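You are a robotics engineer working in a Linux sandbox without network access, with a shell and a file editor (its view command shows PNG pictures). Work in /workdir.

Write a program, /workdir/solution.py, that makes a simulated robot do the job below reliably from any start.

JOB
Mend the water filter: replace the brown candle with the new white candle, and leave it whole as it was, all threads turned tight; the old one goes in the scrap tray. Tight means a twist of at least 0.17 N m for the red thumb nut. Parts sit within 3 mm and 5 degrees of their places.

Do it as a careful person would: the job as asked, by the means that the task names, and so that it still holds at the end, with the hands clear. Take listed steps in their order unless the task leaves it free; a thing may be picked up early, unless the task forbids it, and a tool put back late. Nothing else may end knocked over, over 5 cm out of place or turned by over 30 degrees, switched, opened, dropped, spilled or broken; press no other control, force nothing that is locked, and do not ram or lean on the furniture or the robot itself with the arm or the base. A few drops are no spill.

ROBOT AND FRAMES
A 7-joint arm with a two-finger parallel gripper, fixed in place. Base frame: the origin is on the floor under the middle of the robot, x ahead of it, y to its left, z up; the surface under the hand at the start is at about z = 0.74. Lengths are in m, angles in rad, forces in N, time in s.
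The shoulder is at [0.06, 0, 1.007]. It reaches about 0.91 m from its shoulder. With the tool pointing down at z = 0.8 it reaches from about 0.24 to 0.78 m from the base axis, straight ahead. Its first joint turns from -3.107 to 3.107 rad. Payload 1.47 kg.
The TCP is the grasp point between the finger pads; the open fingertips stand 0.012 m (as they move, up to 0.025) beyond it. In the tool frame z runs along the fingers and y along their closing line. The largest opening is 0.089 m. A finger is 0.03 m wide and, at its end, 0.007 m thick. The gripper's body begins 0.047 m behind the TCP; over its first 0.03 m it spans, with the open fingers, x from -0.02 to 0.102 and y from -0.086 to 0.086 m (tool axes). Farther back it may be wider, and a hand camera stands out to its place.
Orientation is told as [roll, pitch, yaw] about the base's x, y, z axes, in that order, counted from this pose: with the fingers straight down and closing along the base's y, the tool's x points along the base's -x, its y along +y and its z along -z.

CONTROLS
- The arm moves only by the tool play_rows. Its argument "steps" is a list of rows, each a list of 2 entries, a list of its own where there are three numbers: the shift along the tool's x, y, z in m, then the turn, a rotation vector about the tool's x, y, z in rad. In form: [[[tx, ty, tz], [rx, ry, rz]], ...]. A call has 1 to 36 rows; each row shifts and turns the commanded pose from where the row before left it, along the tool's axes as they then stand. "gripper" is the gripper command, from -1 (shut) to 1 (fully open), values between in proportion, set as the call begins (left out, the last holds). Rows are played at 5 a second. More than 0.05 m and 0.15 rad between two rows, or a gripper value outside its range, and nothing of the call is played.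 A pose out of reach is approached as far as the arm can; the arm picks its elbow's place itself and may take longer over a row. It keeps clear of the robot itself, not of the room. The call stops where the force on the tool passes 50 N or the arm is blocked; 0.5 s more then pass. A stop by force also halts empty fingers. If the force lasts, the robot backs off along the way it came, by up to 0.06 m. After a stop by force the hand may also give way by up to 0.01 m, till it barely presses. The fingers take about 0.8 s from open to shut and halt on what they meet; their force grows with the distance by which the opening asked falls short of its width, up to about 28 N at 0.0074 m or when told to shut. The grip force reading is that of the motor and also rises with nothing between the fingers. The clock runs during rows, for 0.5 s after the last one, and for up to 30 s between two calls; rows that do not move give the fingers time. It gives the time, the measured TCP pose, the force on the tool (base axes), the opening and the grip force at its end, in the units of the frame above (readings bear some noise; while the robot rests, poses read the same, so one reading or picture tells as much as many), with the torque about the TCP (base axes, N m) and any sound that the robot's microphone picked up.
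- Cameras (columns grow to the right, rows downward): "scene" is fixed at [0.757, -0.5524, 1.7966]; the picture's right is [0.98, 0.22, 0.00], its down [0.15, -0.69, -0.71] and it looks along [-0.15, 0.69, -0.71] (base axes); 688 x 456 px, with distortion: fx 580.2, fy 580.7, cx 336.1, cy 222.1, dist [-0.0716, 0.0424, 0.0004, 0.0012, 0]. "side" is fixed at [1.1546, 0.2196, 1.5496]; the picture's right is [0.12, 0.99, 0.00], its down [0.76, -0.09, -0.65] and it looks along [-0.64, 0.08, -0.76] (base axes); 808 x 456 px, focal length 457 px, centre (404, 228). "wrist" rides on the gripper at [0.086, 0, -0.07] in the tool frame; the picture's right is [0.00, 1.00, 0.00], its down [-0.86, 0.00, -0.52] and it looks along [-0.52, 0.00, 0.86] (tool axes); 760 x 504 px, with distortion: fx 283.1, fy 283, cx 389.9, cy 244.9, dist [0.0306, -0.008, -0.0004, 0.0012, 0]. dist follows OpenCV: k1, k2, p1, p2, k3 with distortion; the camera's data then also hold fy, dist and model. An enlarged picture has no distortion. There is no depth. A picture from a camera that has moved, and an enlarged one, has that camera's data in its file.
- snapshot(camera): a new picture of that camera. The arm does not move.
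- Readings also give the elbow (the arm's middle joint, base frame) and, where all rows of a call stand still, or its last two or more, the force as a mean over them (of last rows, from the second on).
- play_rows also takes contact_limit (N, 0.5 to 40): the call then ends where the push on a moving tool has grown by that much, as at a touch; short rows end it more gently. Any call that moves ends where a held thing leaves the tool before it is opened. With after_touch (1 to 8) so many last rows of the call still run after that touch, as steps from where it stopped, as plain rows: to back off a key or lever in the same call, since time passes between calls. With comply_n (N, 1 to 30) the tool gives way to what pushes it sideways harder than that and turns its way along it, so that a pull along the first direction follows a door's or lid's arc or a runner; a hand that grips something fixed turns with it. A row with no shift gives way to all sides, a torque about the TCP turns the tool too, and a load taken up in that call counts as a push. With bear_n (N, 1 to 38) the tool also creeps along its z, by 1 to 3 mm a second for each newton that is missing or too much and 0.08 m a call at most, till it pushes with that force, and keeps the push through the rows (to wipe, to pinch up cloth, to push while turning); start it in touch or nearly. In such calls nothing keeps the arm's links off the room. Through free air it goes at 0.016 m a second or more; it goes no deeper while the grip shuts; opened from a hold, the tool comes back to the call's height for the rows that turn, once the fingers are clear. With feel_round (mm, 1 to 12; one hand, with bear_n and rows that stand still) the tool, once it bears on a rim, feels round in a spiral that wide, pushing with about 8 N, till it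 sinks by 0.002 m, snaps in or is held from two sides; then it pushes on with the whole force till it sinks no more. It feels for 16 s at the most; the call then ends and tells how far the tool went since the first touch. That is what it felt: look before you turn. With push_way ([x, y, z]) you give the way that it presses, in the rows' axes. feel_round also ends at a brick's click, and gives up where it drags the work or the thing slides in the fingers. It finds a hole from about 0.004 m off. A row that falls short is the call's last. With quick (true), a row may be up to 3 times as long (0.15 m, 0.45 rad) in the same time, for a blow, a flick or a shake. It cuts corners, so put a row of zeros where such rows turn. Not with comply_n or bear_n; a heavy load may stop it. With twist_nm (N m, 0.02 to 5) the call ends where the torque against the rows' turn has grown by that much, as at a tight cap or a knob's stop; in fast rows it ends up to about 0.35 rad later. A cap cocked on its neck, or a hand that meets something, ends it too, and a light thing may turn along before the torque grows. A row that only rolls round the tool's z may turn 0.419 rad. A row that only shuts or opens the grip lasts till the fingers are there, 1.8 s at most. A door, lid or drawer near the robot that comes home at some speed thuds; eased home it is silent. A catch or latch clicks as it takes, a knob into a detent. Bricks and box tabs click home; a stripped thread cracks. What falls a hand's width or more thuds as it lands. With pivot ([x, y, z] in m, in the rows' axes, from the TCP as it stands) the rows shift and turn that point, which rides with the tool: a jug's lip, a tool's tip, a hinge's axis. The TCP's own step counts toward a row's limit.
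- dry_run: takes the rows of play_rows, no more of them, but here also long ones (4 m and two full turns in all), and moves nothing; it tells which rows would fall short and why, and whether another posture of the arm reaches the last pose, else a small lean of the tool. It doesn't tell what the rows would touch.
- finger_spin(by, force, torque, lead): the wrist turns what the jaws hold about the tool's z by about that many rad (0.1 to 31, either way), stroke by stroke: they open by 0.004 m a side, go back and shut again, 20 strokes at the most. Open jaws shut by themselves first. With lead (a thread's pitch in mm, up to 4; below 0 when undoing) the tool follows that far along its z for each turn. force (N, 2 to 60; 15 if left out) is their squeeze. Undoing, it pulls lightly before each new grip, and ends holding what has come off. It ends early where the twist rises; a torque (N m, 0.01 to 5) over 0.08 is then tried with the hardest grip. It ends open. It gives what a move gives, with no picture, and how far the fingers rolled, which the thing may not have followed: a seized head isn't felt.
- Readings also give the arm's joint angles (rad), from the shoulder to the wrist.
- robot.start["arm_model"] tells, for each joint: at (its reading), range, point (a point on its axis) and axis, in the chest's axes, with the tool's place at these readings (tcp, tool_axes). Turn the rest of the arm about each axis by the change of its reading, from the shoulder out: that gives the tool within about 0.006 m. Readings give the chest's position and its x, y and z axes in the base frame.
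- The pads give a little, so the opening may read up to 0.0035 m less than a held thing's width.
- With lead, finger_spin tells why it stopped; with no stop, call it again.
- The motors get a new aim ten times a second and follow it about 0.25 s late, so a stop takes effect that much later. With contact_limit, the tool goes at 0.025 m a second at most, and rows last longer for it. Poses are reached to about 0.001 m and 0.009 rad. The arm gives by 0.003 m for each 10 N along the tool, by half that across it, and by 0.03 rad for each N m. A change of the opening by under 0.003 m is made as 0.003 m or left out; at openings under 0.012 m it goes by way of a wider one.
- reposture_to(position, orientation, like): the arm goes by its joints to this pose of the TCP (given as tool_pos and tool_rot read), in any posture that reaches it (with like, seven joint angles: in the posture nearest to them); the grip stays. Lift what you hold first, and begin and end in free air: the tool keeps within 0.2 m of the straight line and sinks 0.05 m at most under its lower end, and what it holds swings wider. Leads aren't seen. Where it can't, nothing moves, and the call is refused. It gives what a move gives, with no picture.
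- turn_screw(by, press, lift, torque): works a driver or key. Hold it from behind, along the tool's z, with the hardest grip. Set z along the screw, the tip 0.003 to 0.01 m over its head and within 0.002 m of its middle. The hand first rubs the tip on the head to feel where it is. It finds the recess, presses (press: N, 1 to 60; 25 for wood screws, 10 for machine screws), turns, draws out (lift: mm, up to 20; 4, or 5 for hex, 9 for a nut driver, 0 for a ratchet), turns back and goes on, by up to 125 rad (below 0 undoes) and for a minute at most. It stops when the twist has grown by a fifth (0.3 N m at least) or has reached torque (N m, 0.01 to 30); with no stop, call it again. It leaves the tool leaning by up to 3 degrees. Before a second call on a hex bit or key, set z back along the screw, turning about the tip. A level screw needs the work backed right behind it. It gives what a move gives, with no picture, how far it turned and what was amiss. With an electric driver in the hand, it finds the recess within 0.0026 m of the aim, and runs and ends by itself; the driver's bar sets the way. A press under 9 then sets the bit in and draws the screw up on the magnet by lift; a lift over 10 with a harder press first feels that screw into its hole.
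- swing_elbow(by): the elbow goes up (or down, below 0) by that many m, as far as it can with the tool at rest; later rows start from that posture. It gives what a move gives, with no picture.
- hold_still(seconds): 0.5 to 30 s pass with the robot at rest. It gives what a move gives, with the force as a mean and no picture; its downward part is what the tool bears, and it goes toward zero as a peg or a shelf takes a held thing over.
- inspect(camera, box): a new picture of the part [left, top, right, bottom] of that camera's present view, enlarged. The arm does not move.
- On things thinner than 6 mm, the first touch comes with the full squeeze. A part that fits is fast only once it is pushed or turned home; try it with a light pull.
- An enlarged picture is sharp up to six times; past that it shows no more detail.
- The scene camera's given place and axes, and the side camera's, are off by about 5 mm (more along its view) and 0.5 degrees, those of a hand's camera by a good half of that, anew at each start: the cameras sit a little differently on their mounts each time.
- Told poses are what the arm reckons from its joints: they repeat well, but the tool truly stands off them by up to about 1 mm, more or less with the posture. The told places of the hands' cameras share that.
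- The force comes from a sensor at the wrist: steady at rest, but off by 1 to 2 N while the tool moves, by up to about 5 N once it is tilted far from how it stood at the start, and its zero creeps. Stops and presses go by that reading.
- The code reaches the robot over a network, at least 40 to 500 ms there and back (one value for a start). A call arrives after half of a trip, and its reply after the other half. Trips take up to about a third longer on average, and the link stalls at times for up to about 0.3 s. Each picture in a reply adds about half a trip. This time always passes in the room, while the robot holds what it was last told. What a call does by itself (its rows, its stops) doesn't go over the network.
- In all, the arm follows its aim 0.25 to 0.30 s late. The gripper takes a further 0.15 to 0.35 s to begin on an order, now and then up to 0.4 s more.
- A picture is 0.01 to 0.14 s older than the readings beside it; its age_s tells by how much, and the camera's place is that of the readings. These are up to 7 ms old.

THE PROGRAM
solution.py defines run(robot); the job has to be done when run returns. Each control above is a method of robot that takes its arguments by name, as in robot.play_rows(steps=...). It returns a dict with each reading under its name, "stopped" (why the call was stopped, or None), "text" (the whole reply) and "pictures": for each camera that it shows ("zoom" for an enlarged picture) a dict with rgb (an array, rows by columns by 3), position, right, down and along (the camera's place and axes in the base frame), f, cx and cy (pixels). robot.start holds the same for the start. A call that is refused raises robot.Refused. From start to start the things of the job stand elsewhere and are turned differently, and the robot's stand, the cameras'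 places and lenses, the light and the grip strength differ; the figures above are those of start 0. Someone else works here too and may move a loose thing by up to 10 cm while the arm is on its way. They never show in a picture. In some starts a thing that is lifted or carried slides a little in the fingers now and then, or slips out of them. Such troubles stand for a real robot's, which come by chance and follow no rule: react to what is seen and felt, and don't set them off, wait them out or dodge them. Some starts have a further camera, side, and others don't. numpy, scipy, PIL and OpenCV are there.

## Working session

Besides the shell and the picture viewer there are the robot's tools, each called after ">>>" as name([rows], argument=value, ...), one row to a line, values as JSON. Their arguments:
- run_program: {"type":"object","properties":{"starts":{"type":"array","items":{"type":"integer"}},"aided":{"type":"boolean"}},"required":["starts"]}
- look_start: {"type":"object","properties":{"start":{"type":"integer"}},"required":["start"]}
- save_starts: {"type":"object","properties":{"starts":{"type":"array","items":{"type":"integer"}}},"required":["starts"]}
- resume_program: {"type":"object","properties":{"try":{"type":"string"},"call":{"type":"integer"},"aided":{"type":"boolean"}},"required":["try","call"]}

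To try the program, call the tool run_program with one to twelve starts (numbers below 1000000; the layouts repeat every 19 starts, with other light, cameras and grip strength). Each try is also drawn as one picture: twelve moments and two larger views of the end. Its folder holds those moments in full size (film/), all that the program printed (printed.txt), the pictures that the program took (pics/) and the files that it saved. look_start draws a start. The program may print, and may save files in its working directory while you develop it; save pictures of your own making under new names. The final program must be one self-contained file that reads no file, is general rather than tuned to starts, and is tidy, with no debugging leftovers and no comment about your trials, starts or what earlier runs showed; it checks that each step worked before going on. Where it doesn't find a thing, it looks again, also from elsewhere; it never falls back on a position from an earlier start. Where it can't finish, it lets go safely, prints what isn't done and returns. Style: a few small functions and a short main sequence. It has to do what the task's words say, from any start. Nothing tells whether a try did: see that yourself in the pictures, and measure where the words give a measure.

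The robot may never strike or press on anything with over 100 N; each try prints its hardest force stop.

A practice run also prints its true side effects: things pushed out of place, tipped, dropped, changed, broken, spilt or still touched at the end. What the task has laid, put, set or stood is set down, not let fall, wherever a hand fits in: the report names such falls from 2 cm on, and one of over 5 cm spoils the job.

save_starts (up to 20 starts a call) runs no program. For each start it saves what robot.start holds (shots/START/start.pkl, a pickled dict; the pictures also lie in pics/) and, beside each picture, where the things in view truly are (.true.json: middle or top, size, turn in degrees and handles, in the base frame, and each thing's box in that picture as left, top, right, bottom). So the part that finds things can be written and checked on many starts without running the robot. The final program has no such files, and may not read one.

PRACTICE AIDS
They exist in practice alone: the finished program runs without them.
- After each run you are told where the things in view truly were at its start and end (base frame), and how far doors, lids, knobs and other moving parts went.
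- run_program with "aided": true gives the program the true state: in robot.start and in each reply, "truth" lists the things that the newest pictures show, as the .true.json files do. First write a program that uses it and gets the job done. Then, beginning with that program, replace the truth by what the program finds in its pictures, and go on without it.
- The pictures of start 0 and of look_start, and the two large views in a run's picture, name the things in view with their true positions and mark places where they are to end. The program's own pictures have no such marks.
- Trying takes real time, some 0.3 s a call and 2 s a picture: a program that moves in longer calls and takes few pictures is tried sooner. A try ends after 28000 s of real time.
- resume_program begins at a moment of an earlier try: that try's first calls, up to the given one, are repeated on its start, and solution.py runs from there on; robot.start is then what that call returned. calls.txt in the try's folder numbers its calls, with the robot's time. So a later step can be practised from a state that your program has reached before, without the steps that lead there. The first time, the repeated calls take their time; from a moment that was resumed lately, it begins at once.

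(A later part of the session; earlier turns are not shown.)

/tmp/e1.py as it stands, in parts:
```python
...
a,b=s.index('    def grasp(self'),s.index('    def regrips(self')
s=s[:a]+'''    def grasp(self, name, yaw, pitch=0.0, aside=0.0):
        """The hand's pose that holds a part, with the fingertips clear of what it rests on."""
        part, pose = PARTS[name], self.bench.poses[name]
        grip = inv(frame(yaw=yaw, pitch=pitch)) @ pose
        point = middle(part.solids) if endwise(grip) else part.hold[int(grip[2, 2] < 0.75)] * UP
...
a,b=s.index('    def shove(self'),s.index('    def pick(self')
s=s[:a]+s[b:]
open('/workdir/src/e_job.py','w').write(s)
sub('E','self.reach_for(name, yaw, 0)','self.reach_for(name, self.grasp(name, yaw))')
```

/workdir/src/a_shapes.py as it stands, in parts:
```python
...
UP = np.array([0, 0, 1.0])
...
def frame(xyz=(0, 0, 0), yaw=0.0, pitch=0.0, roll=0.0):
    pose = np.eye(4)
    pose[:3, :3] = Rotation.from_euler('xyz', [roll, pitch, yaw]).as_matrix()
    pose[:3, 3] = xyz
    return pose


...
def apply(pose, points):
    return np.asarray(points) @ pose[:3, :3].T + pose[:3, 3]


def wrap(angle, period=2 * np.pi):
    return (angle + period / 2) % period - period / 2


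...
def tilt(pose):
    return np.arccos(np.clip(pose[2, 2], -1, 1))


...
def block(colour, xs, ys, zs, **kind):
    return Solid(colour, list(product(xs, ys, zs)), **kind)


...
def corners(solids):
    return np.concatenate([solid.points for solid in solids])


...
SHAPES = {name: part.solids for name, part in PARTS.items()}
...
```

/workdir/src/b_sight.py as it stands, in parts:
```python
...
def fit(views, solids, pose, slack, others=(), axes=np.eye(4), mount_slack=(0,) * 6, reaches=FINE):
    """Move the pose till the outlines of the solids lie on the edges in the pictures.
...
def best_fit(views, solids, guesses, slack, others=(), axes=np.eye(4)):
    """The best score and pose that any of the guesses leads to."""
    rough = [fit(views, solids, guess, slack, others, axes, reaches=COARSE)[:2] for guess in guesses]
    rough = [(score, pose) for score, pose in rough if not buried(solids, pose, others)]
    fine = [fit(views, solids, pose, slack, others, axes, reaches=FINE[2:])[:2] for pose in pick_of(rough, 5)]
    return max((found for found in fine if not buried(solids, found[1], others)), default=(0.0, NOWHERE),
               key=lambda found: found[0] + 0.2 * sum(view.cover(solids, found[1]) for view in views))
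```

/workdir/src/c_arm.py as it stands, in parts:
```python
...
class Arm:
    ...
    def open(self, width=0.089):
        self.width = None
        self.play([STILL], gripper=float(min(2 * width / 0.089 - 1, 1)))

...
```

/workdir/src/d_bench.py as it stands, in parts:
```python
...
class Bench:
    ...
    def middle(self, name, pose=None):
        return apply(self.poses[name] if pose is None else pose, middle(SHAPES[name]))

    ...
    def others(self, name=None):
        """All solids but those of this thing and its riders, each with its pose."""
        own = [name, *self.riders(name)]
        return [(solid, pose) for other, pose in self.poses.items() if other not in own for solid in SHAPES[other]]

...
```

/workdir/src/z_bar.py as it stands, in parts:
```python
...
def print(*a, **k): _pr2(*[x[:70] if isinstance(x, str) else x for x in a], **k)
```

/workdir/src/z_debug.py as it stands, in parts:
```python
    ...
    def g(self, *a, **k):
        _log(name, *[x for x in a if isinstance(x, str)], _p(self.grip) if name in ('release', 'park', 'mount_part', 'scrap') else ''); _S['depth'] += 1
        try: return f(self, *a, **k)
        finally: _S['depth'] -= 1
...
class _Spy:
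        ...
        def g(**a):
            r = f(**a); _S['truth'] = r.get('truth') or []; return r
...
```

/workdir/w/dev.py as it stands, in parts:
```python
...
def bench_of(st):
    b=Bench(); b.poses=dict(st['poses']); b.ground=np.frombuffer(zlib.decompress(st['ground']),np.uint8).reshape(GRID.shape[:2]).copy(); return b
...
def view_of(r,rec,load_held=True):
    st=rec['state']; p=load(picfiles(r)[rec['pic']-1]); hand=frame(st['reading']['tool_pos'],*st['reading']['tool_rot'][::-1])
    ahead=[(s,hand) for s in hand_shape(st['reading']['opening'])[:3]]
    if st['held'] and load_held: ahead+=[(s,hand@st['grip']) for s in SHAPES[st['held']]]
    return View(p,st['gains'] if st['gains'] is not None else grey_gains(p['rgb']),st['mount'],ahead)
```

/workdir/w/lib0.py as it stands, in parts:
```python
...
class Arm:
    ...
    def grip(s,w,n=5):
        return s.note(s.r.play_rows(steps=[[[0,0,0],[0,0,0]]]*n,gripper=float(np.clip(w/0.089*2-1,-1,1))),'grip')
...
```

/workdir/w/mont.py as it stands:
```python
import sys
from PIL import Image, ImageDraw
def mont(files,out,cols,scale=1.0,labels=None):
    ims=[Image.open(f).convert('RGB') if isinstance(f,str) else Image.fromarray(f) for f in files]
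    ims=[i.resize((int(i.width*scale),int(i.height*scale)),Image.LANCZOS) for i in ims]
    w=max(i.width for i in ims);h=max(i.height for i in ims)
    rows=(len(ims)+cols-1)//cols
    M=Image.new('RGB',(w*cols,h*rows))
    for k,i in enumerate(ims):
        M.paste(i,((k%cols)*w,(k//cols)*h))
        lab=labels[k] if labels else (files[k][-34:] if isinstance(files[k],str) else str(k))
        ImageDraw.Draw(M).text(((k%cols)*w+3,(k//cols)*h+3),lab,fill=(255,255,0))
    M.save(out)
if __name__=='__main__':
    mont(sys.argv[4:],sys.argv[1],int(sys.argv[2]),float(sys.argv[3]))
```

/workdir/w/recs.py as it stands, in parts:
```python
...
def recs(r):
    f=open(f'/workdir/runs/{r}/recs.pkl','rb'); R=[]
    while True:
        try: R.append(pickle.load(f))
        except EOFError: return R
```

```bash
cd /workdir; python3 - <<'EOF'
import sys; sys.path.insert(0,'w')
from PIL import Image
import glob
fs=[glob.glob(f'runs/029_start{s}/{n}_*')[0] for s,n in ((63,'d132'),(63,'d134'),(61,'d131'),(64,'d137'))]
ims=[Image.open(f) for f in fs]; print([i.size for i in ims])
W,H=ims[0].size; m=Image.new('RGB',(2*W,2*H))
for k,i in enumerate(ims): m.paste(i.resize((W,H)),((k%2)*W,(k//2)*H))
m.save('w/m.png')
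EOF
for d in runs/028_start126 runs/025_start116 runs/025_start117 runs/028_start120; do echo == $d; sed -n '/put_on housing/,/put_on left nut/p' $d/log.txt | sed -n '/mount_part/,/release/p' | grep -v "TEXT" | cut -c1-140 | sed 's/  */ /g'; done
```

```text
[(760, 505), (760, 505), (760, 505), (760, 505)]
== runs/028_start126
 561.7 mount_part (0.0001 0.0000 -0.0890 y0.00 t0.00)
 565.5 fit blue+brass+8 0.90 (0.5654 0.1873 0.7398 y-0.23 t0.00) d [-0.2 -0.1 0. ] d126
 565.5 best blue+glass 9 0.1s 0.74 (-0.0067 -0.0002 -0.0905 y0.01 t0.06) d127
 577.1 . 19 5 [0.5671, 0.1879, 0.8662] j7 -2.372 F [-0.7, -0.3, 0.6] T 0.08 o 0.0561 28.3 stopped in row 17: the force on the tool change
 583.0 . 30 8 4 [0.5666, 0.1877, 0.8661] j7 -2.377 F [-1.0, -0.1, 0.9] T 0.01 o 0.0561 27.2 stopped in row 26: it sank and bears again, o
 590.3 . 30 8 4 [0.567, 0.1888, 0.8663] j7 -2.382 F [-1.3, -0.4, 0.2] T 0.02 o 0.0561 27.5 stopped in row 30: it sank and bears again, or
 607.7 . 30 8 4 [0.5661, 0.1876, 0.8655] j7 -2.447 F [-1.0, 0.2, 5.6] T -0.06 o 0.0561 27.5 
 613.6 fit blue+brass+8 0.90 (0.5644 0.1870 0.7398 y-0.21 t0.00) d [-1. -0.2 0. ] d128
 613.6 best blue+glass 9 0.1s 0.76 (-0.0057 -0.0002 -0.0901 y-0.03 t0.06) d129
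 626.3 . 19 5 [0.5655, 0.1876, 0.8653] j7 -2.419 F [-0.6, -0.1, 0.2] T 0.03 o 0.0561 27.8 stopped in row 17: the force on the tool change
 633.3 . 30 8 4 [0.5657, 0.1873, 0.8584] j7 -2.435 F [-1.1, -0.6, 0.8] T 0.02 o 0.0561 27.8 stopped in row 30: it sank and bears again, o
 633.3 release (-0.0057 -0.0002 -0.0901 y-0.03 t0.06)
== runs/025_start116
 572.3 mount_part (0.0004 0.0000 -0.0889 y-0.01 t0.00)
 575.1 fit blue+brass+8 0.90 (0.6194 0.3317 0.7401 y-0.79 t0.00) d [ 0.2 -0.2 0. ] d118
 575.1 best blue+glass 9 0.1s 0.86 (0.0001 -0.0004 -0.0905 y-0.07 t0.01) d119
 585.6 . 19 5 [0.6189, 0.3329, 0.8871] j7 -1.754 F [-1.5, -1.1, 0.6] T 0.03 o 0.0556 27.0 stopped in row 7: the force on the tool changed
 592.5 . 30 8 4 [0.6206, 0.3338, 0.8829] j7 -1.794 F [-1.8, -0.8, 1.1] T -0.03 o 0.0553 26.3 stopped in row 30: it sank and bears again, 
 606.0 . 30 8 4 [0.6186, 0.3319, 0.8677] j7 -1.833 F [-0.9, -0.8, 0.6] T 0.0 o 0.0553 26.0 stopped in row 30: it sank and bears again, or
 623.4 . 30 8 4 [0.6186, 0.3327, 0.8678] j7 -1.824 F [-12.6, -7.4, 11.5] T 0.44 o 0.0553 26.0 
 629.2 fit blue+brass+8 0.89 (0.6190 0.3319 0.7401 y-0.79 t0.00) d [-0.4 0.2 0. ] d120
 629.2 best blue+glass 9 0.1s 0.81 (-0.0044 0.0000 -0.0904 y-0.15 t0.07) d121
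 639.8 . 19 5 [0.6175, 0.333, 0.8883] j7 -1.777 F [-0.9, -1.0, 0.4] T 0.08 o 0.0556 25.8 stopped in row 6: the force on the tool changed 
 644.6 . 30 8 4 [0.6183, 0.333, 0.8634] j7 -1.768 F [-1.4, -0.8, 0.5] T 0.02 o 0.0553 25.6 stopped in row 21: it sank and bears again, or
 644.6 release (-0.0044 0.0000 -0.0904 y-0.15 t0.07)
== runs/025_start117
 594.6 mount_part (-0.0009 -0.0000 -0.0888 y-0.00 t0.00)
 596.9 fit blue+brass+8 0.87 (0.5817 0.1667 0.7400 y-0.80 t0.00) d [0.3 0.4 0. ] d109
 596.9 best blue+glass 9 0.1s 0.86 (-0.0007 -0.0001 -0.0879 y-0.00 t0.01) d110
 608.8 . 19 5 [0.5817, 0.1668, 0.882] j7 -1.826 F [0.0, 0.0, -0.9] T -0.01 o 0.056 27.3 stopped in row 7: the force on the tool changed b
 627.3 . 30 8 4 [0.5793, 0.1668, 0.8654] j7 -1.822 F [-3.7, -14.0, 9.3] T 0.07 o 0.056 27.6 
 644.5 . 30 8 4 [0.5795, 0.1657, 0.8644] j7 -1.827 F [-14.5, -2.4, 11.7] T 0.25 o 0.056 28.1 
 649.9 . 30 8 4 [0.5778, 0.1645, 0.8648] j7 -1.827 F [2.1, 0.5, -0.8] T -0.04 o 0.056 27.3 stopped in row 23: it sank and bears again, or
 654.9 fit blue+brass+8 0.85 (0.5796 0.1646 0.7400 y-0.79 t0.00) d [-2.1 -2.1 0. ] d111
 654.9 best blue+glass 9 0.1s 0.84 (-0.0051 -0.0001 -0.0874 y0.02 t0.07) d112
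 667.7 . 19 5 [0.579, 0.1648, 0.8578] j7 -1.735 F [-0.1, -0.9, 0.6] T 0.01 o 0.056 27.5 stopped in row 19: the force on the tool changed 
 667.7 release (-0.0051 -0.0001 -0.0874 y0.02 t0.07)
== runs/028_start120
 555.2 mount_part (0.0009 0.0000 -0.0886 y0.00 t0.00)
 559.9 fit blue+brass+8 0.89 (0.4700 -0.2434 0.7399 y-1.48 t0.00) d [-0.1 0.1 0. ] d115
 559.9 best blue+glass 9 0.1s 0.77 (-0.0038 -0.0006 -0.0895 y0.00 t0.04) d116
 572.6 . 19 5 [0.4705, -0.2435, 0.8661] j7 -2.154 F [-0.7, 0.4, 0.8] T 0.01 o 0.0559 27.8 stopped in row 17: the force on the tool change
 590.0 . 30 8 4 [0.4687, -0.2436, 0.8648] j7 -2.206 F [1.3, 0.8, 4.4] T 0.04 o 0.0559 27.8 
 600.3 . 30 8 4 [0.4682, -0.2434, 0.858] j7 -2.224 F [0.3, 0.0, 0.0] T 0.01 o 0.0559 27.5 stopped in row 30: it sank and bears again, or 
 600.3 release (-0.0038 -0.0006 -0.0895 y0.00 t0.04)
```

View /workdir/w/m.png

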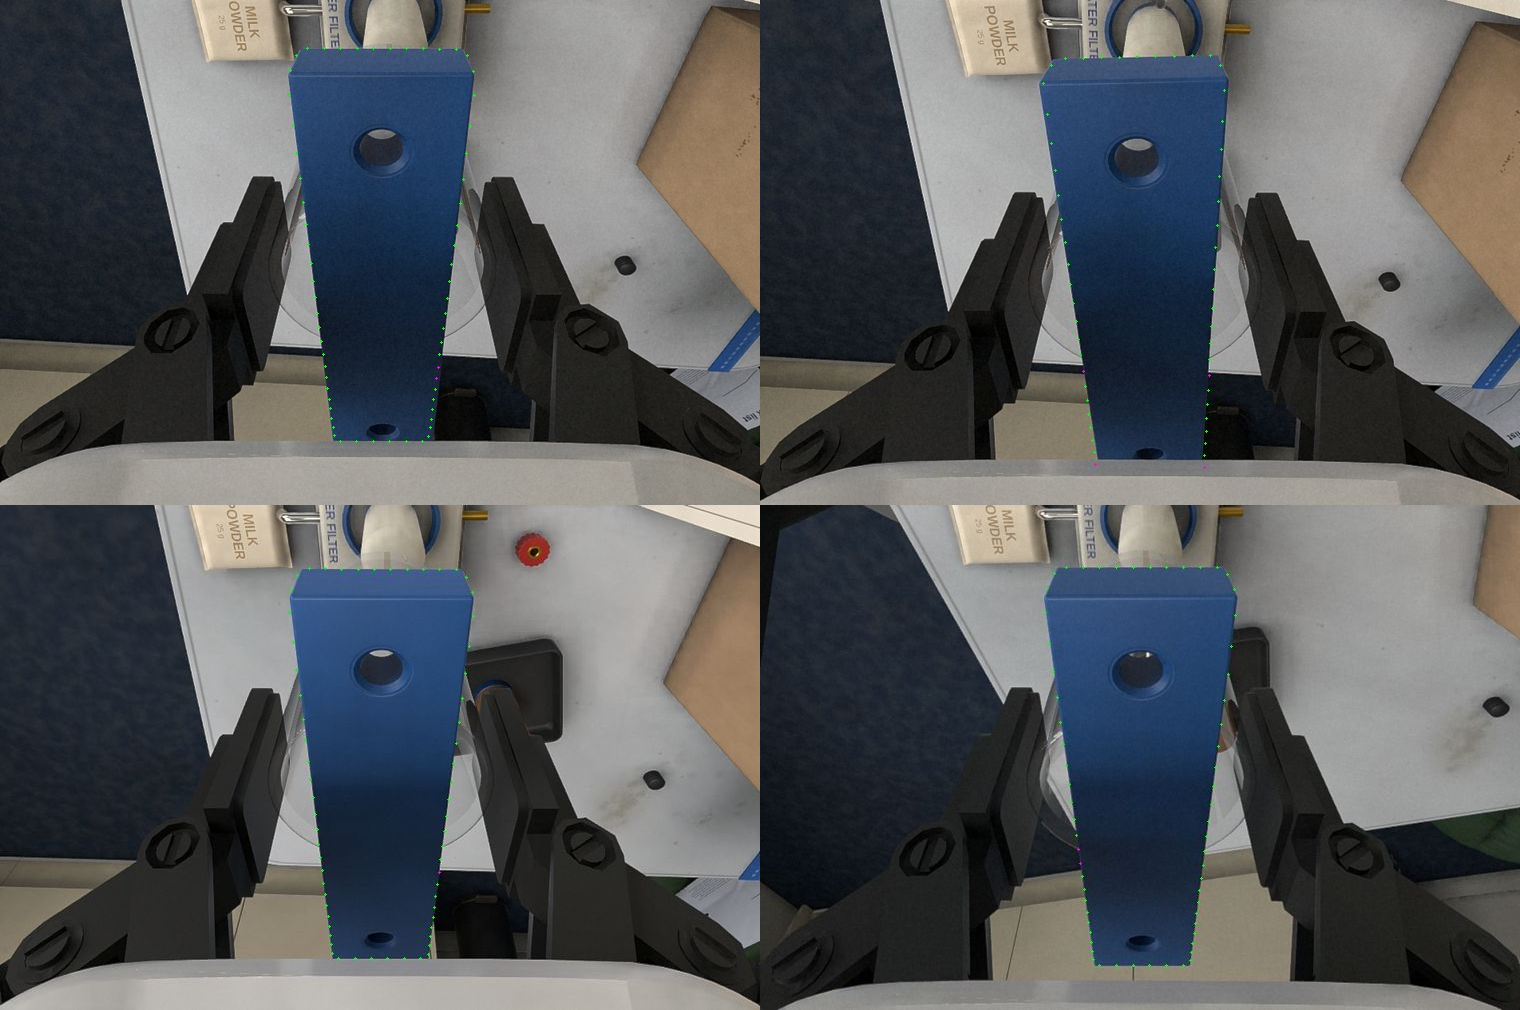

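```bash
cd /workdir; cat w/recs.py; cat > w/t29.py <<'EOF'
exec(open('/workdir/w/dev.py').read())
import os
from multiprocessing import Pool
def one(r):
    out=[]
    for x in recs(r):
        if x['kind']!='pic' or x['chain'][0][0]!='check_grip' and x['chain'][0][0]!='_c' or x['state']['held']!='housing': continue
        st=x['state']; b=bench_of(st); hand=frame(st['reading']['tool_pos'],*st['reading']['tool_rot'][::-1]); grip=st['grip']
        if tilt(grip)>0.3: continue
        T=[t for t in x['truth'] if t['name']=='filter housing']
        row=[r,x['pic'],round(float(np.arctan2(grip[0,2],grip[2,2])),3),T[0].get('tilt') if T else None, round(np.degrees(tilt(hand)))]
        v=view_of(r,x,False)
        for low,sl in VARS:
            v.hand=v.hand[:2]+[(block('hand',(-0.021,0.021),(-0.065,0.065),(low,0.15)),hand)]
            guesses=[hand@frame(-d*UP,pitch=s)@grip for d,s in product((0,0.012,0.028),(0,-0.25,0.25))]
            s,p=best_fit([v],SHAPES['housing'],guesses,sl,b.others(),hand); g=inv(hand)@p
            row.append((round(float(s),2),round(float(np.arctan2(g[0,2],g[2,2])),3),*np.round((apply(g,(0,0,0.1))-apply(grip,(0,0,0.1)))*1000,1).tolist()))
        out.append(row)
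    return out
S0=(0.002, 0.001, 0.005, 0.005, 0.1, 0.03)
VARS=[(0.047,S0),(0.043,S0),(0.040,S0)]
if __name__=='__main__':
    runs=sorted(os.path.basename(d) for p in sys.argv[1:] for d in glob.glob('/workdir/runs/%s*'%p) if os.path.exists(d+'/recs.pkl'))
    with Pool(2) as P: res=sum(P.map(one,runs,1),[])
    for r in res: print(*r)
    for k in range(len(VARS)):
        e=np.array([abs(r[5+k][1]-r[2]) for r in res]); print(VARS[k],'pitch change median %.3f p80 %.3f p90 %.3f'%(np.median(e),np.percentile(e,80),np.percentile(e,90)))
EOF
python3 w/t29.py 028 029 025 | cut -c1-170
```

```text
import pickle
def recs(r):
    f=open(f'/workdir/runs/{r}/recs.pkl','rb'); R=[]
    while True:
        try: R.append(pickle.load(f))
        except EOFError: return R
025_start108 26 0.004 None 0 (0.83, 0.01, 0.7, -0.7, 0.5) (0.83, 0.011, 0.7, -0.7, 0.4) (0.82, 0.011, 0.7, -0.7, 0.4)
025_start108 43 -0.004 None 0 (0.79, -0.001, 0.1, -0.3, -0.1) (0.8, -0.0, 0.1, -0.3, -0.1) (0.79, 0.001, 0.1, -0.3, -0.1)
025_start109 29 0.002 None 0 (0.84, 0.01, -0.0, -0.1, 0.3) (0.84, 0.01, -0.0, -0.1, 0.3) (0.82, 0.045, -0.6, -0.1, -0.1)
025_start109 46 -0.0 None 0 (0.86, 0.009, -0.4, -0.4, 0.0) (0.86, 0.009, -0.4, -0.4, 0.0) (0.85, 0.044, -1.0, -0.4, -0.3)
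025_start110 26 0.002 None 0 (0.76, 0.01, 0.5, 0.3, 0.5) (0.76, 0.01, 0.5, 0.3, 0.5) (0.7, 0.008, 0.6, 0.3, 0.3)
025_start110 43 0.003 None 0 (0.84, 0.011, 0.0, 0.1, 0.2) (0.84, 0.011, 0.0, 0.1, 0.2) (0.81, 0.008, 0.2, 0.1, -0.0)
025_start111 29 -0.002 None 0 (0.85, 0.041, -0.7, -0.1, -2.8) (0.84, -0.007, -0.1, -0.2, -2.3) (0.82, -0.005, -0.1, -0.2, -2.3)
025_start111 46 0.0 None 0 (0.85, 0.059, -0.4, 0.3, -0.3) (0.84, 0.006, 0.3, 0.3, 0.3) (0.82, 0.005, 0.3, 0.3, 0.4)
025_start111 48 0.058 None 0 (0.74, 0.066, 0.6, -0.1, 0.3) (0.83, 0.027, 0.8, -0.2, 1.5) (0.82, 0.032, 0.8, -0.2, 1.3)
025_start112 26 0.002 None 0 (0.86, 0.01, 0.9, -0.0, -0.2) (0.85, 0.026, 0.6, -0.0, -0.3) (0.83, 0.012, 0.9, -0.0, -0.2)
025_start112 43 0.0 None 0 (0.85, 0.011, 1.3, 0.7, -0.1) (0.83, 0.025, 1.1, 0.7, -0.2) (0.82, 0.014, 1.3, 0.7, -0.1)
025_start113 26 0.0 None 0 (0.85, 0.006, 0.3, 0.7, -0.1) (0.83, 0.022, 0.1, 0.7, -0.2) (0.83, 0.008, 0.3, 0.7, -0.1)
025_start113 43 -0.004 None 0 (0.81, 0.001, -0.1, 0.9, -0.4) (0.78, 0.001, -0.1, 0.9, -0.4) (0.77, 0.003, -0.1, 0.9, -0.5)
025_start114 26 -0.005 None 0 (0.86, 0.002, -0.1, 0.8, 0.8) (0.85, 0.042, -0.7, 0.8, 0.5) (0.83, -0.001, -0.0, 0.8, 0.6)
025_start114 43 0.002 None 0 (0.86, 0.011, 0.8, 0.6, 0.8) (0.85, 0.021, 0.7, 0.6, 0.5) (0.83, 0.009, 1.0, 0.6, 0.6)
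025_start115 26 0.0 None 0 (0.86, 0.011, 0.8, -0.0, 0.2) (0.85, 0.024, 0.7, -0.1, -0.1) (0.83, 0.01, 0.9, -0.1, -0.1)
025_start115 43 -0.0 None 0 (0.86, 0.011, -0.1, 0.0, 0.5) (0.85, 0.025, -0.2, -0.0, 0.3) (0.83, 0.007, 0.1, -0.0, 0.3)
025_start116 26 -0.002 None 0 (0.86, 0.006, 1.5, -0.5, 0.4) (0.85, 0.006, 1.6, -0.5, 0.1) (0.83, 0.01, 1.6, -0.5, -0.1)
025_start116 43 0.0 None 0 (0.84, 0.006, 0.3, -0.4, -1.6) (0.83, 0.009, 0.1, -0.5, -1.4) (0.81, 0.004, 0.3, -0.4, -1.5)
025_start116 45 0.006 None 0 (0.77, 0.071, 1.9, 0.2, -0.1) (0.77, 0.071, 1.9, 0.2, -0.1) (0.81, 0.092, 1.5, 0.3, -0.2)
025_start117 26 0.0 None 0 (0.86, 0.004, 1.0, -0.1, -0.7) (0.84, 0.027, 0.7, -0.1, -0.8) (0.83, 0.007, 1.0, -0.1, -0.7)
025_start117 43 0.004 None 0 (0.86, 0.007, 0.4, -0.1, 1.0) (0.84, 0.009, 0.4, -0.1, 1.0) (0.82, 0.008, 0.4, -0.1, 1.0)
025_start117 45 0.007 None 0 (0.86, 0.074, 2.4, -0.0, 0.3) (0.85, 0.102, 1.8, -0.0, 0.2) (0.83, 0.067, 2.5, -0.0, 0.4)
028_start118 26 0.003 None 0 (0.86, 0.039, 0.3, -0.9, -0.1) (0.84, 0.013, 0.7, -0.9, 0.1) (0.82, 0.013, 0.6, -0.9, 0.1)
028_start118 46 0.004 None 0 (0.84, 0.039, -0.1, -0.7, -0.8) (0.82, 0.009, 0.3, -0.6, -0.4) (0.81, 0.012, 0.3, -0.7, -0.5)
028_start119 26 0.002 None 0 (0.86, 0.005, 1.0, 0.3, 0.0) (0.85, 0.023, 0.8, 0.3, -0.1) (0.83, 0.009, 1.0, 0.3, -0.1)
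028_start119 46 0.002 None 0 (0.82, 0.01, -0.0, 0.3, 0.3) (0.82, 0.021, -0.1, 0.2, 0.0) (0.78, 0.007, 0.1, 0.3, 0.1)
028_start120 26 -0.007 None 0 (0.84, 0.027, -0.3, -0.3, -1.0) (0.79, -0.005, 0.1, -0.3, -0.7) (0.78, -0.004, 0.1, -0.3, -0.7)
028_start120 46 -0.002 None 0 (0.77, 0.044, -0.2, -0.7, -1.0) (0.8, 0.002, 0.3, -0.6, -0.4) (0.79, 0.003, 0.3, -0.6, -0.4)
028_start121 26 -0.001 None 0 (0.85, 0.044, -0.4, -0.3, 0.0) (0.83, 0.056, -0.6, -0.3, 0.2) (0.81, 0.004, 0.1, -0.3, 0.6)
028_start121 46 -0.002 None 0 (0.82, 0.024, 0.4, -0.3, -1.0) (0.79, 0.003, 0.5, -0.3, -0.4) (0.78, 0.004, 0.5, -0.3, -0.4)
028_start122 26 -0.248 None 0 (0.66, -0.241, 0.5, -0.1, -0.5) (0.73, -0.237, 0.5, -0.1, -0.5) (0.75, -0.239, 0.5, -0.1, -0.5)
028_start122 46 0.0 None 0 (0.86, 0.008, -0.2, 0.5, 0.7) (0.83, 0.02, -0.3, 0.5, 0.4) (0.81, 0.006, -0.1, 0.5, 0.4)
028_start123 29 -0.002 None 0 (0.86, -0.003, 0.6, 0.0, -0.1) (0.85, 0.016, 0.1, 0.0, -0.0) (0.83, 0.002, 0.4, 0.0, 0.1)
028_start123 49 0.0 None 0 (0.86, 0.005, 0.3, 0.5, 0.4) (0.85, 0.046, -0.4, 0.4, 0.2) (0.83, 0.003, 0.3, 0.5, 0.5)
028_start124 26 -0.0 None 0 (0.82, 0.006, 0.1, 0.0, 0.5) (0.82, 0.006, 0.1, 0.0, 0.5) (0.8, 0.04, -0.2, 0.1, 0.0)
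028_start124 57 -0.005 None 0 (0.85, -0.0, 1.3, 0.0, 1.0) (0.84, -0.003, 1.4, 0.0, 0.8) (0.81, -0.001, 1.4, 0.1, 0.7)
028_start125 26 -0.005 None 0 (0.86, 0.026, -0.2, -0.5, -0.3) (0.84, -0.001, 0.2, -0.5, 0.1) (0.83, -0.0, 0.2, -0.6, 0.0)
028_start125 46 0.0 None 0 (0.84, 0.026, -0.2, -0.2, -0.9) (0.82, 0.023, -0.2, -0.2, -0.8) (0.8, 0.001, 0.1, -0.2, -0.6)
028_start126 26 0.0 None 0 (0.81, 0.064, -0.3, -0.7, -0.7) (0.84, 0.005, 0.6, -0.7, 0.0) (0.82, 0.005, 0.6, -0.7, 0.0)
028_start126 46 -0.004 None 0 (0.74, 0.058, -0.6, -0.3, -1.6) (0.77, -0.001, 0.1, -0.5, -0.7) (0.79, -0.001, 0.1, -0.5, -0.7)
028_start126 48 0.058 None 0 (0.76, 0.059, 1.1, 0.4, 0.4) (0.77, 0.039, 0.9, 0.2, 1.6) (0.79, 0.043, 0.8, 0.2, 1.6)
028_start127 26 0.005 None 0 (0.86, 0.008, 0.7, -0.3, -0.4) (0.85, 0.053, 0.1, -0.3, -0.7) (0.83, 0.014, 0.6, -0.3, -0.5)
028_start127 46 0.003 None 0 (0.81, 0.008, 0.9, -0.3, -0.7) (0.82, 0.026, 0.8, -0.3, -0.8) (0.8, 0.011, 0.9, -0.3, -0.8)
029_start61 31 -0.239 14 0 (0.81, -0.232, 0.7, -0.7, 0.5) (0.83, -0.225, 0.8, -0.7, 0.4) (0.82, -0.224, 0.8, -0.7, 0.3)
029_start61 56 0.004 0 0 (0.85, 0.029, -0.0, -0.7, -0.4) (0.83, 0.03, 0.0, -0.7, -0.5) (0.81, 0.009, 0.3, -0.7, -0.3)
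029_start62 31 0.002 0 0 (0.86, 0.005, 1.0, -0.7, -3.1) (0.86, 0.008, 0.8, -0.7, -2.9) (0.84, 0.01, 0.8, -0.7, -2.9)
029_start62 56 0.0 0 0 (0.86, 0.001, 0.8, -0.9, -2.0) (0.85, 0.003, 0.6, -0.8, -1.7) (0.84, 0.004, 0.6, -0.8, -1.8)
029_start63 27 -0.002 1 0 (0.77, 0.046, 0.1, -0.8, -1.1) (0.8, 0.002, 0.2, -0.7, 0.1) (0.79, 0.002, 0.2, -0.7, 0.1)
029_start63 52 -0.005 0 0 (0.76, 0.044, -0.6, -0.7, -2.0) (0.83, -0.001, -0.4, -0.5, -0.7) (0.81, -0.002, -0.4, -0.5, -0.7)
029_start63 54 0.044 2 0 (0.76, -0.076, -0.2, 0.5, 3.9) (0.78, -0.007, -0.6, 0.5, 3.0) (0.77, -0.001, -0.6, 0.5, 2.8)
029_start63 56 -0.076 1 0 (0.78, -0.021, 1.2, -0.5, 1.6) (0.79, -0.024, 1.2, -0.5, 1.7) (0.79, -0.032, 1.2, -0.5, 1.9)
029_start64 31 0.0 0 0 (0.84, 0.005, 0.6, -0.3, -0.4) (0.82, 0.005, 0.6, -0.3, -0.4) (0.8, 0.004, 0.6, -0.3, -0.3)
029_start64 56 -0.002 0 0 (0.85, 0.007, 0.3, -0.3, 0.3) (0.83, 0.017, 0.3, -0.3, 0.0) (0.8, 0.004, 0.5, -0.3, 0.1)
029_start65 31 -0.002 0 0 (0.86, 0.0, 0.8, -0.3, -0.2) (0.85, 0.023, 0.5, -0.3, -0.5) (0.83, 0.008, 0.8, -0.3, -0.4)
029_start65 56 0.002 0 0 (0.85, 0.005, -0.9, -0.6, -0.3) (0.83, 0.021, -1.1, -0.6, -0.4) (0.82, 0.005, -0.9, -0.6, -0.3)
029_start66 31 -0.003 0 0 (0.86, 0.001, 0.5, -0.5, -0.4) (0.85, 0.031, 0.1, -0.5, -0.5) (0.84, 0.049, 0.0, -0.5, -0.8)
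029_start66 56 0.005 1 0 (0.85, 0.009, 0.1, -0.4, -0.6) (0.85, 0.009, 0.1, -0.4, -0.6) (0.82, 0.045, -0.3, -0.4, -0.9)
(0.047, (0.002, 0.001, 0.005, 0.005, 0.1, 0.03)) pitch change median 0.008 p80 0.040 p90 0.056
(0.043, (0.002, 0.001, 0.005, 0.005, 0.1, 0.03)) pitch change median 0.012 p80 0.026 p90 0.047
(0.04, (0.002, 0.001, 0.005, 0.005, 0.1, 0.03)) pitch change median 0.007 p80 0.015 p90 0.043
```

```bash
cd /workdir; cat > w/t29.py <<'EOF'
exec(open('/workdir/w/dev.py').read())
import os
from multiprocessing import Pool
KEY={'left nut': 'red thumb nut', 'right nut': 'red thumb nut', 'housing': 'filter housing'}
def one(r):
    out=[]
    for x in recs(r):
        if x['kind']!='pic' or x['chain'][0][0]!='check_grip' and x['chain'][0][0]!='_c' or not any(k in x['state']['held'] for k in sys.argv[1].split(',')): continue
        st=x['state']; b=bench_of(st); hand=frame(st['reading']['tool_pos'],*st['reading']['tool_rot'][::-1]); grip=st['grip']; name=st['held']; S=SHAPES[name]
        c=apply(hand@grip,middle(S))
        T=sorted([t for t in x['truth'] if t['name']==KEY.get(name,name) and 'centre' in t],key=lambda t:norm(t['centre']-c))
        row=[r,x['pic'],name,round(np.degrees(tilt(hand@grip))),T[0].get('tilt') if T else None]
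        v=view_of(r,x,False)
        for low,bonus in VARS:
            v.hand=v.hand[:2]+[(block('hand',(-0.021,0.021),(-0.065,0.065),(low,0.15)),hand)]
            guesses=[hand@frame(-d*UP,pitch=s)@grip for d,s in product((0,0.012,0.028),(0,-0.25,0.25))]
            s,p=best_fit([v],S,guesses,S0,b.others(),hand); tag='s'
            if bonus:
                s1,p1,_=fit([v],S,hand@grip,S0,b.others(),hand)
                if s1+bonus>s: s,p,tag=s1,p1,'k'
            g=inv(hand)@p
            e=norm(apply(p,(0,0,corners(S)[:,2].max()/2))-T[0]['centre'])*1000 if T else -1
            row.append((tag,round(float(s),2),round(float(np.degrees(tilt(p))),1),round(float(e),1),round(float(wrap(np.arctan2(g[0,2],g[2,2])-np.arctan2(grip[0,2],grip[2,2]))),3)))
        out.append(row)
    return out
S0=(0.002, 0.001, 0.005, 0.005, 0.1, 0.03)
VARS=[(0.047,0),(0.043,0.05),(0.040,0.05)]
if __name__=='__main__':
    runs=sorted(os.path.basename(d) for p in sys.argv[2:] for d in glob.glob('/workdir/runs/%s*'%p) if os.path.exists(d+'/recs.pkl'))
    with Pool(2) as P: res=sum(P.map(one,runs,1),[])
    for r in res:
        if abs(r[-1][4])>0.025 or r[-1][0]=='s' or r[-1][3]>r[5][3]+1: print(*r)
    print(len(res))
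    for k in range(len(VARS)):
        e=np.array([abs(r[5+k][4]) for r in res]); d=np.array([r[5+k][3] for r in res if r[4] is not None]); t=np.array([abs(r[5+k][2]-r[4]) for r in res if r[4] is not None])
        print(VARS[k],'pitch change',np.percentile(e,[50,80,90]).round(3),'err',np.percentile(d,[50,80,90,97]).round(1),'tilt err',np.percentile(t,[50,80,90,97]).round(1))
EOF
python3 w/t29.py housing 028 029 025 027 026 024 023 | cut -c1-170
```

```text
024_start30 58 housing 89 90 ('s', 0.6, 83.2, 3.9, -0.094) ('s', 0.6, 83.2, 3.9, -0.094) ('s', 0.59, 81.2, 5.4, -0.128)
024_start30 64 housing 77 62 ('s', 0.74, 62.9, 1.5, 0.247) ('s', 0.74, 62.9, 1.5, 0.247) ('s', 0.74, 62.9, 1.5, 0.247)
025_start116 45 housing 0 None ('s', 0.77, 4.1, -1.0, 0.065) ('k', 0.8, 3.8, -1.0, 0.061) ('k', 0.78, 3.2, -1.0, 0.051)
025_start117 45 housing 0 None ('s', 0.86, 4.1, -1.0, 0.068) ('k', 0.84, 3.2, -1.0, 0.052) ('k', 0.82, 3.0, -1.0, 0.047)
026_start42 31 housing 1 1 ('s', 0.86, 1.9, 1.0, 0.044) ('k', 0.83, 1.0, 2.0, 0.028) ('k', 0.82, 0.8, 2.1, 0.025)
026_start44 67 housing 1 2 ('s', 0.78, 0.3, 1.1, -0.023) ('k', 0.78, 0.3, 1.2, -0.021) ('s', 0.82, 0.8, 0.7, -0.035)
027_start57 90 housing 4 7 ('s', 0.86, 7.5, 1.0, 0.056) ('k', 0.84, 7.1, 1.5, 0.049) ('k', 0.82, 7.0, 1.6, 0.047)
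029_start63 54 housing 2 2 ('s', 0.76, 4.3, 3.4, -0.119) ('k', 0.8, 0.6, 1.8, -0.033) ('k', 0.77, 1.0, 2.1, -0.027)
029_start63 56 housing 4 1 ('s', 0.78, 1.2, 1.4, 0.055) ('k', 0.8, 2.5, 2.7, 0.032) ('k', 0.77, 2.8, 3.0, 0.026)
121
(0.047, 0) pitch change [0.008 0.035 0.05 ] err [1.1 1.9 2.7 4.8] tilt err [0.5 1.7 2.4 4.8]
(0.043, 0.05) pitch change [0.005 0.008 0.017] err [0.9 1.5 1.8 3.7] tilt err [0.4 0.8 1.1 4.7]
(0.04, 0.05) pitch change [0.005 0.009 0.016] err [0.9 1.4 2.  4.8] tilt err [0.4 0.8 1.  4.8]
```

```bash
cd /workdir; python3 w/t29.py nut,candle 029 027 026 024 023 | cut -c1-170
```

```text
023_start20 76 left nut 90 87 ('s', 0.77, 71.3, 4.3, -0.328) ('k', 0.79, 73.4, 1.9, -0.292) ('k', 0.79, 73.4, 1.9, -0.292)
023_start20 80 left nut 71 71 ('s', 0.73, 47.8, 8.4, 0.397) ('s', 0.73, 47.8, 8.4, 0.397) ('s', 0.73, 47.8, 8.4, 0.397)
023_start20 86 left nut 160 160 ('s', 0.85, 158.2, 2.2, 0.036) ('k', 0.82, 158.3, 2.1, 0.033) ('k', 0.82, 158.3, 2.1, 0.033)
023_start20 90 left nut 70 72 ('s', 0.8, 71.7, 4.3, -0.029) ('s', 0.8, 71.7, 4.3, -0.029) ('s', 0.8, 71.7, 4.3, -0.029)
023_start25 86 right nut 160 160 ('s', 0.86, 158.5, 2.3, 0.023) ('s', 0.86, 158.5, 2.3, 0.023) ('s', 0.86, 158.5, 2.3, 0.023)
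023_start26 85 left nut 159 159 ('s', 0.74, 152.3, 2.7, 0.124) ('k', 0.72, 152.3, 1.8, 0.123) ('k', 0.72, 152.3, 1.8, 0.123)
023_start26 96 left nut 70 70 ('s', 0.78, 41.4, 8.2, 0.502) ('s', 0.78, 41.4, 8.2, 0.502) ('s', 0.78, 41.4, 8.2, 0.502)
023_start28 71 left nut 70 70 ('s', 0.73, 51.0, 11.6, 0.328) ('s', 0.73, 51.0, 11.6, 0.328) ('s', 0.73, 51.0, 11.6, 0.328)
024_start31 19 left nut 160 160 ('s', 0.87, 156.2, 0.9, 0.064) ('k', 0.87, 157.8, 1.0, 0.036) ('k', 0.87, 157.8, 1.0, 0.036)
024_start31 87 left nut 0 1 ('s', 0.91, 1.3, 2.6, 0.023) ('k', 0.91, 1.5, 2.4, 0.026) ('k', 0.91, 1.5, 2.4, 0.026)
024_start32 75 left nut 160 160 ('s', 0.68, 151.3, 2.4, 0.154) ('k', 0.71, 153.2, 1.8, 0.12) ('k', 0.71, 153.2, 1.8, 0.12)
024_start32 79 left nut 69 70 ('s', 0.82, 70.2, 3.2, -0.015) ('s', 0.82, 70.2, 3.2, -0.015) ('s', 0.82, 70.2, 3.2, -0.015)
024_start35 29 right nut 160 160 ('s', 0.86, 157.8, 0.8, 0.04) ('k', 0.84, 162.1, 2.3, -0.035) ('k', 0.84, 162.1, 2.3, -0.035)
024_start36 19 left nut 160 160 ('s', 0.71, 153.4, 3.1, 0.116) ('k', 0.71, 153.5, 2.4, 0.114) ('k', 0.71, 153.5, 2.4, 0.114)
024_start40 41 brown candle 0 0 ('s', 0.76, 1.9, 2.2, 0.038) ('k', 0.76, 1.3, 1.7, 0.029) ('k', 0.76, 1.3, 1.7, 0.029)
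026_start44 84 right nut 160 160 ('s', 0.87, 158.6, 1.0, 0.023) ('k', 0.86, 158.0, 0.8, 0.032) ('k', 0.86, 158.0, 0.8, 0.032)
026_start44 90 right nut 160 160 ('s', 0.85, 163.1, 2.9, -0.061) ('k', 0.88, 158.0, 0.6, 0.029) ('k', 0.88, 158.0, 0.6, 0.029)
026_start46 63 left nut 90 90 ('s', 0.75, 90.0, 7.4, -2.918) ('s', 0.75, 90.0, 7.4, -2.918) ('s', 0.75, 90.0, 7.4, -2.918)
026_start46 77 right nut 160 160 ('s', 0.55, 129.4, 5.0, -1.228) ('s', 0.55, 129.4, 5.0, -1.228) ('s', 0.55, 129.4, 5.0, -1.228)
026_start46 84 right nut 70 70 ('s', 0.74, 54.2, 8.2, 0.279) ('k', 0.73, 66.9, 3.8, 0.055) ('k', 0.73, 66.9, 3.8, 0.055)
026_start46 90 right nut 160 160 ('s', 0.56, 127.3, 8.1, -1.268) ('k', 0.67, 153.4, 1.6, 0.116) ('k', 0.67, 153.4, 1.6, 0.116)
026_start46 120 left nut 0 0 ('s', 0.92, 0.4, 2.3, 0.008) ('k', 0.89, 2.0, 1.7, 0.035) ('k', 0.89, 2.0, 1.7, 0.035)
026_start46 126 right nut 0 0 ('s', 0.89, 0.5, 2.6, 0.007) ('k', 0.88, 1.8, 1.4, 0.031) ('k', 0.88, 1.8, 1.4, 0.031)
026_start47 65 left nut 160 160 ('s', 0.88, 158.2, 0.6, 0.027) ('k', 0.88, 158.1, 0.3, 0.028) ('k', 0.88, 158.1, 0.3, 0.028)
026_start47 78 left nut 0 0 ('s', 0.9, 0.1, 1.5, 0.003) ('k', 0.91, 1.4, 0.8, 0.026) ('k', 0.91, 1.4, 0.8, 0.026)
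026_start49 75 left nut 160 160 ('s', 0.89, 158.0, 1.3, 0.036) ('k', 0.89, 158.2, 1.2, 0.033) ('k', 0.89, 158.2, 1.2, 0.033)
026_start50 68 right nut 180 180 ('s', 0.81, 178.3, 1.3, 0.033) ('k', 0.8, 178.7, 0.9, 0.026) ('k', 0.8, 178.7, 0.9, 0.026)
026_start50 76 right nut 90 90 ('s', 0.84, 90.4, 3.0, 1.328) ('k', 0.84, 90.4, 2.5, 0.283) ('k', 0.84, 90.4, 2.5, 0.283)
027_start54 55 white candle 90 90 ('s', 0.82, 90.2, 0.6, -0.948) ('k', 0.81, 90.1, 0.6, -0.121) ('k', 0.81, 90.1, 0.6, -0.121)
027_start54 91 left nut 160 160 ('s', 0.88, 158.6, 0.5, 0.028) ('k', 0.89, 158.6, 0.6, 0.028) ('k', 0.89, 158.6, 0.6, 0.028)
027_start57 21 right nut 0 0 ('s', 0.9, 1.0, 0.9, 0.018) ('s', 0.9, 1.0, 0.9, 0.018) ('s', 0.9, 1.0, 0.9, 0.018)
027_start57 57 white candle 89 90 ('s', 0.8, 89.5, 1.1, 0.737) ('k', 0.78, 89.4, 1.1, 0.576) ('k', 0.78, 89.4, 1.1, 0.576)
027_start57 71 left nut 160 160 ('s', 0.86, 158.1, 1.6, 0.033) ('s', 0.86, 158.1, 1.6, 0.033) ('s', 0.86, 158.1, 1.6, 0.033)
027_start58 70 left nut 160 160 ('s', 0.56, 129.6, 3.1, -1.225) ('k', 0.68, 153.2, 0.6, 0.122) ('k', 0.68, 153.2, 0.6, 0.122)
234
(0.047, 0) pitch change [0.008 0.023 0.041] err [1.3 2.  2.6 5.5] tilt err [ 0.5  1.2  2.1 15.8]
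(0.043, 0.05) pitch change [0.011 0.019 0.029] err [1.  1.6 1.9 3.8] tilt err [0.6 1.1 1.7 6.8]
(0.04, 0.05) pitch change [0.011 0.019 0.029] err [1.  1.6 1.9 3.8] tilt err [0.6 1.1 1.7 6.8]
```

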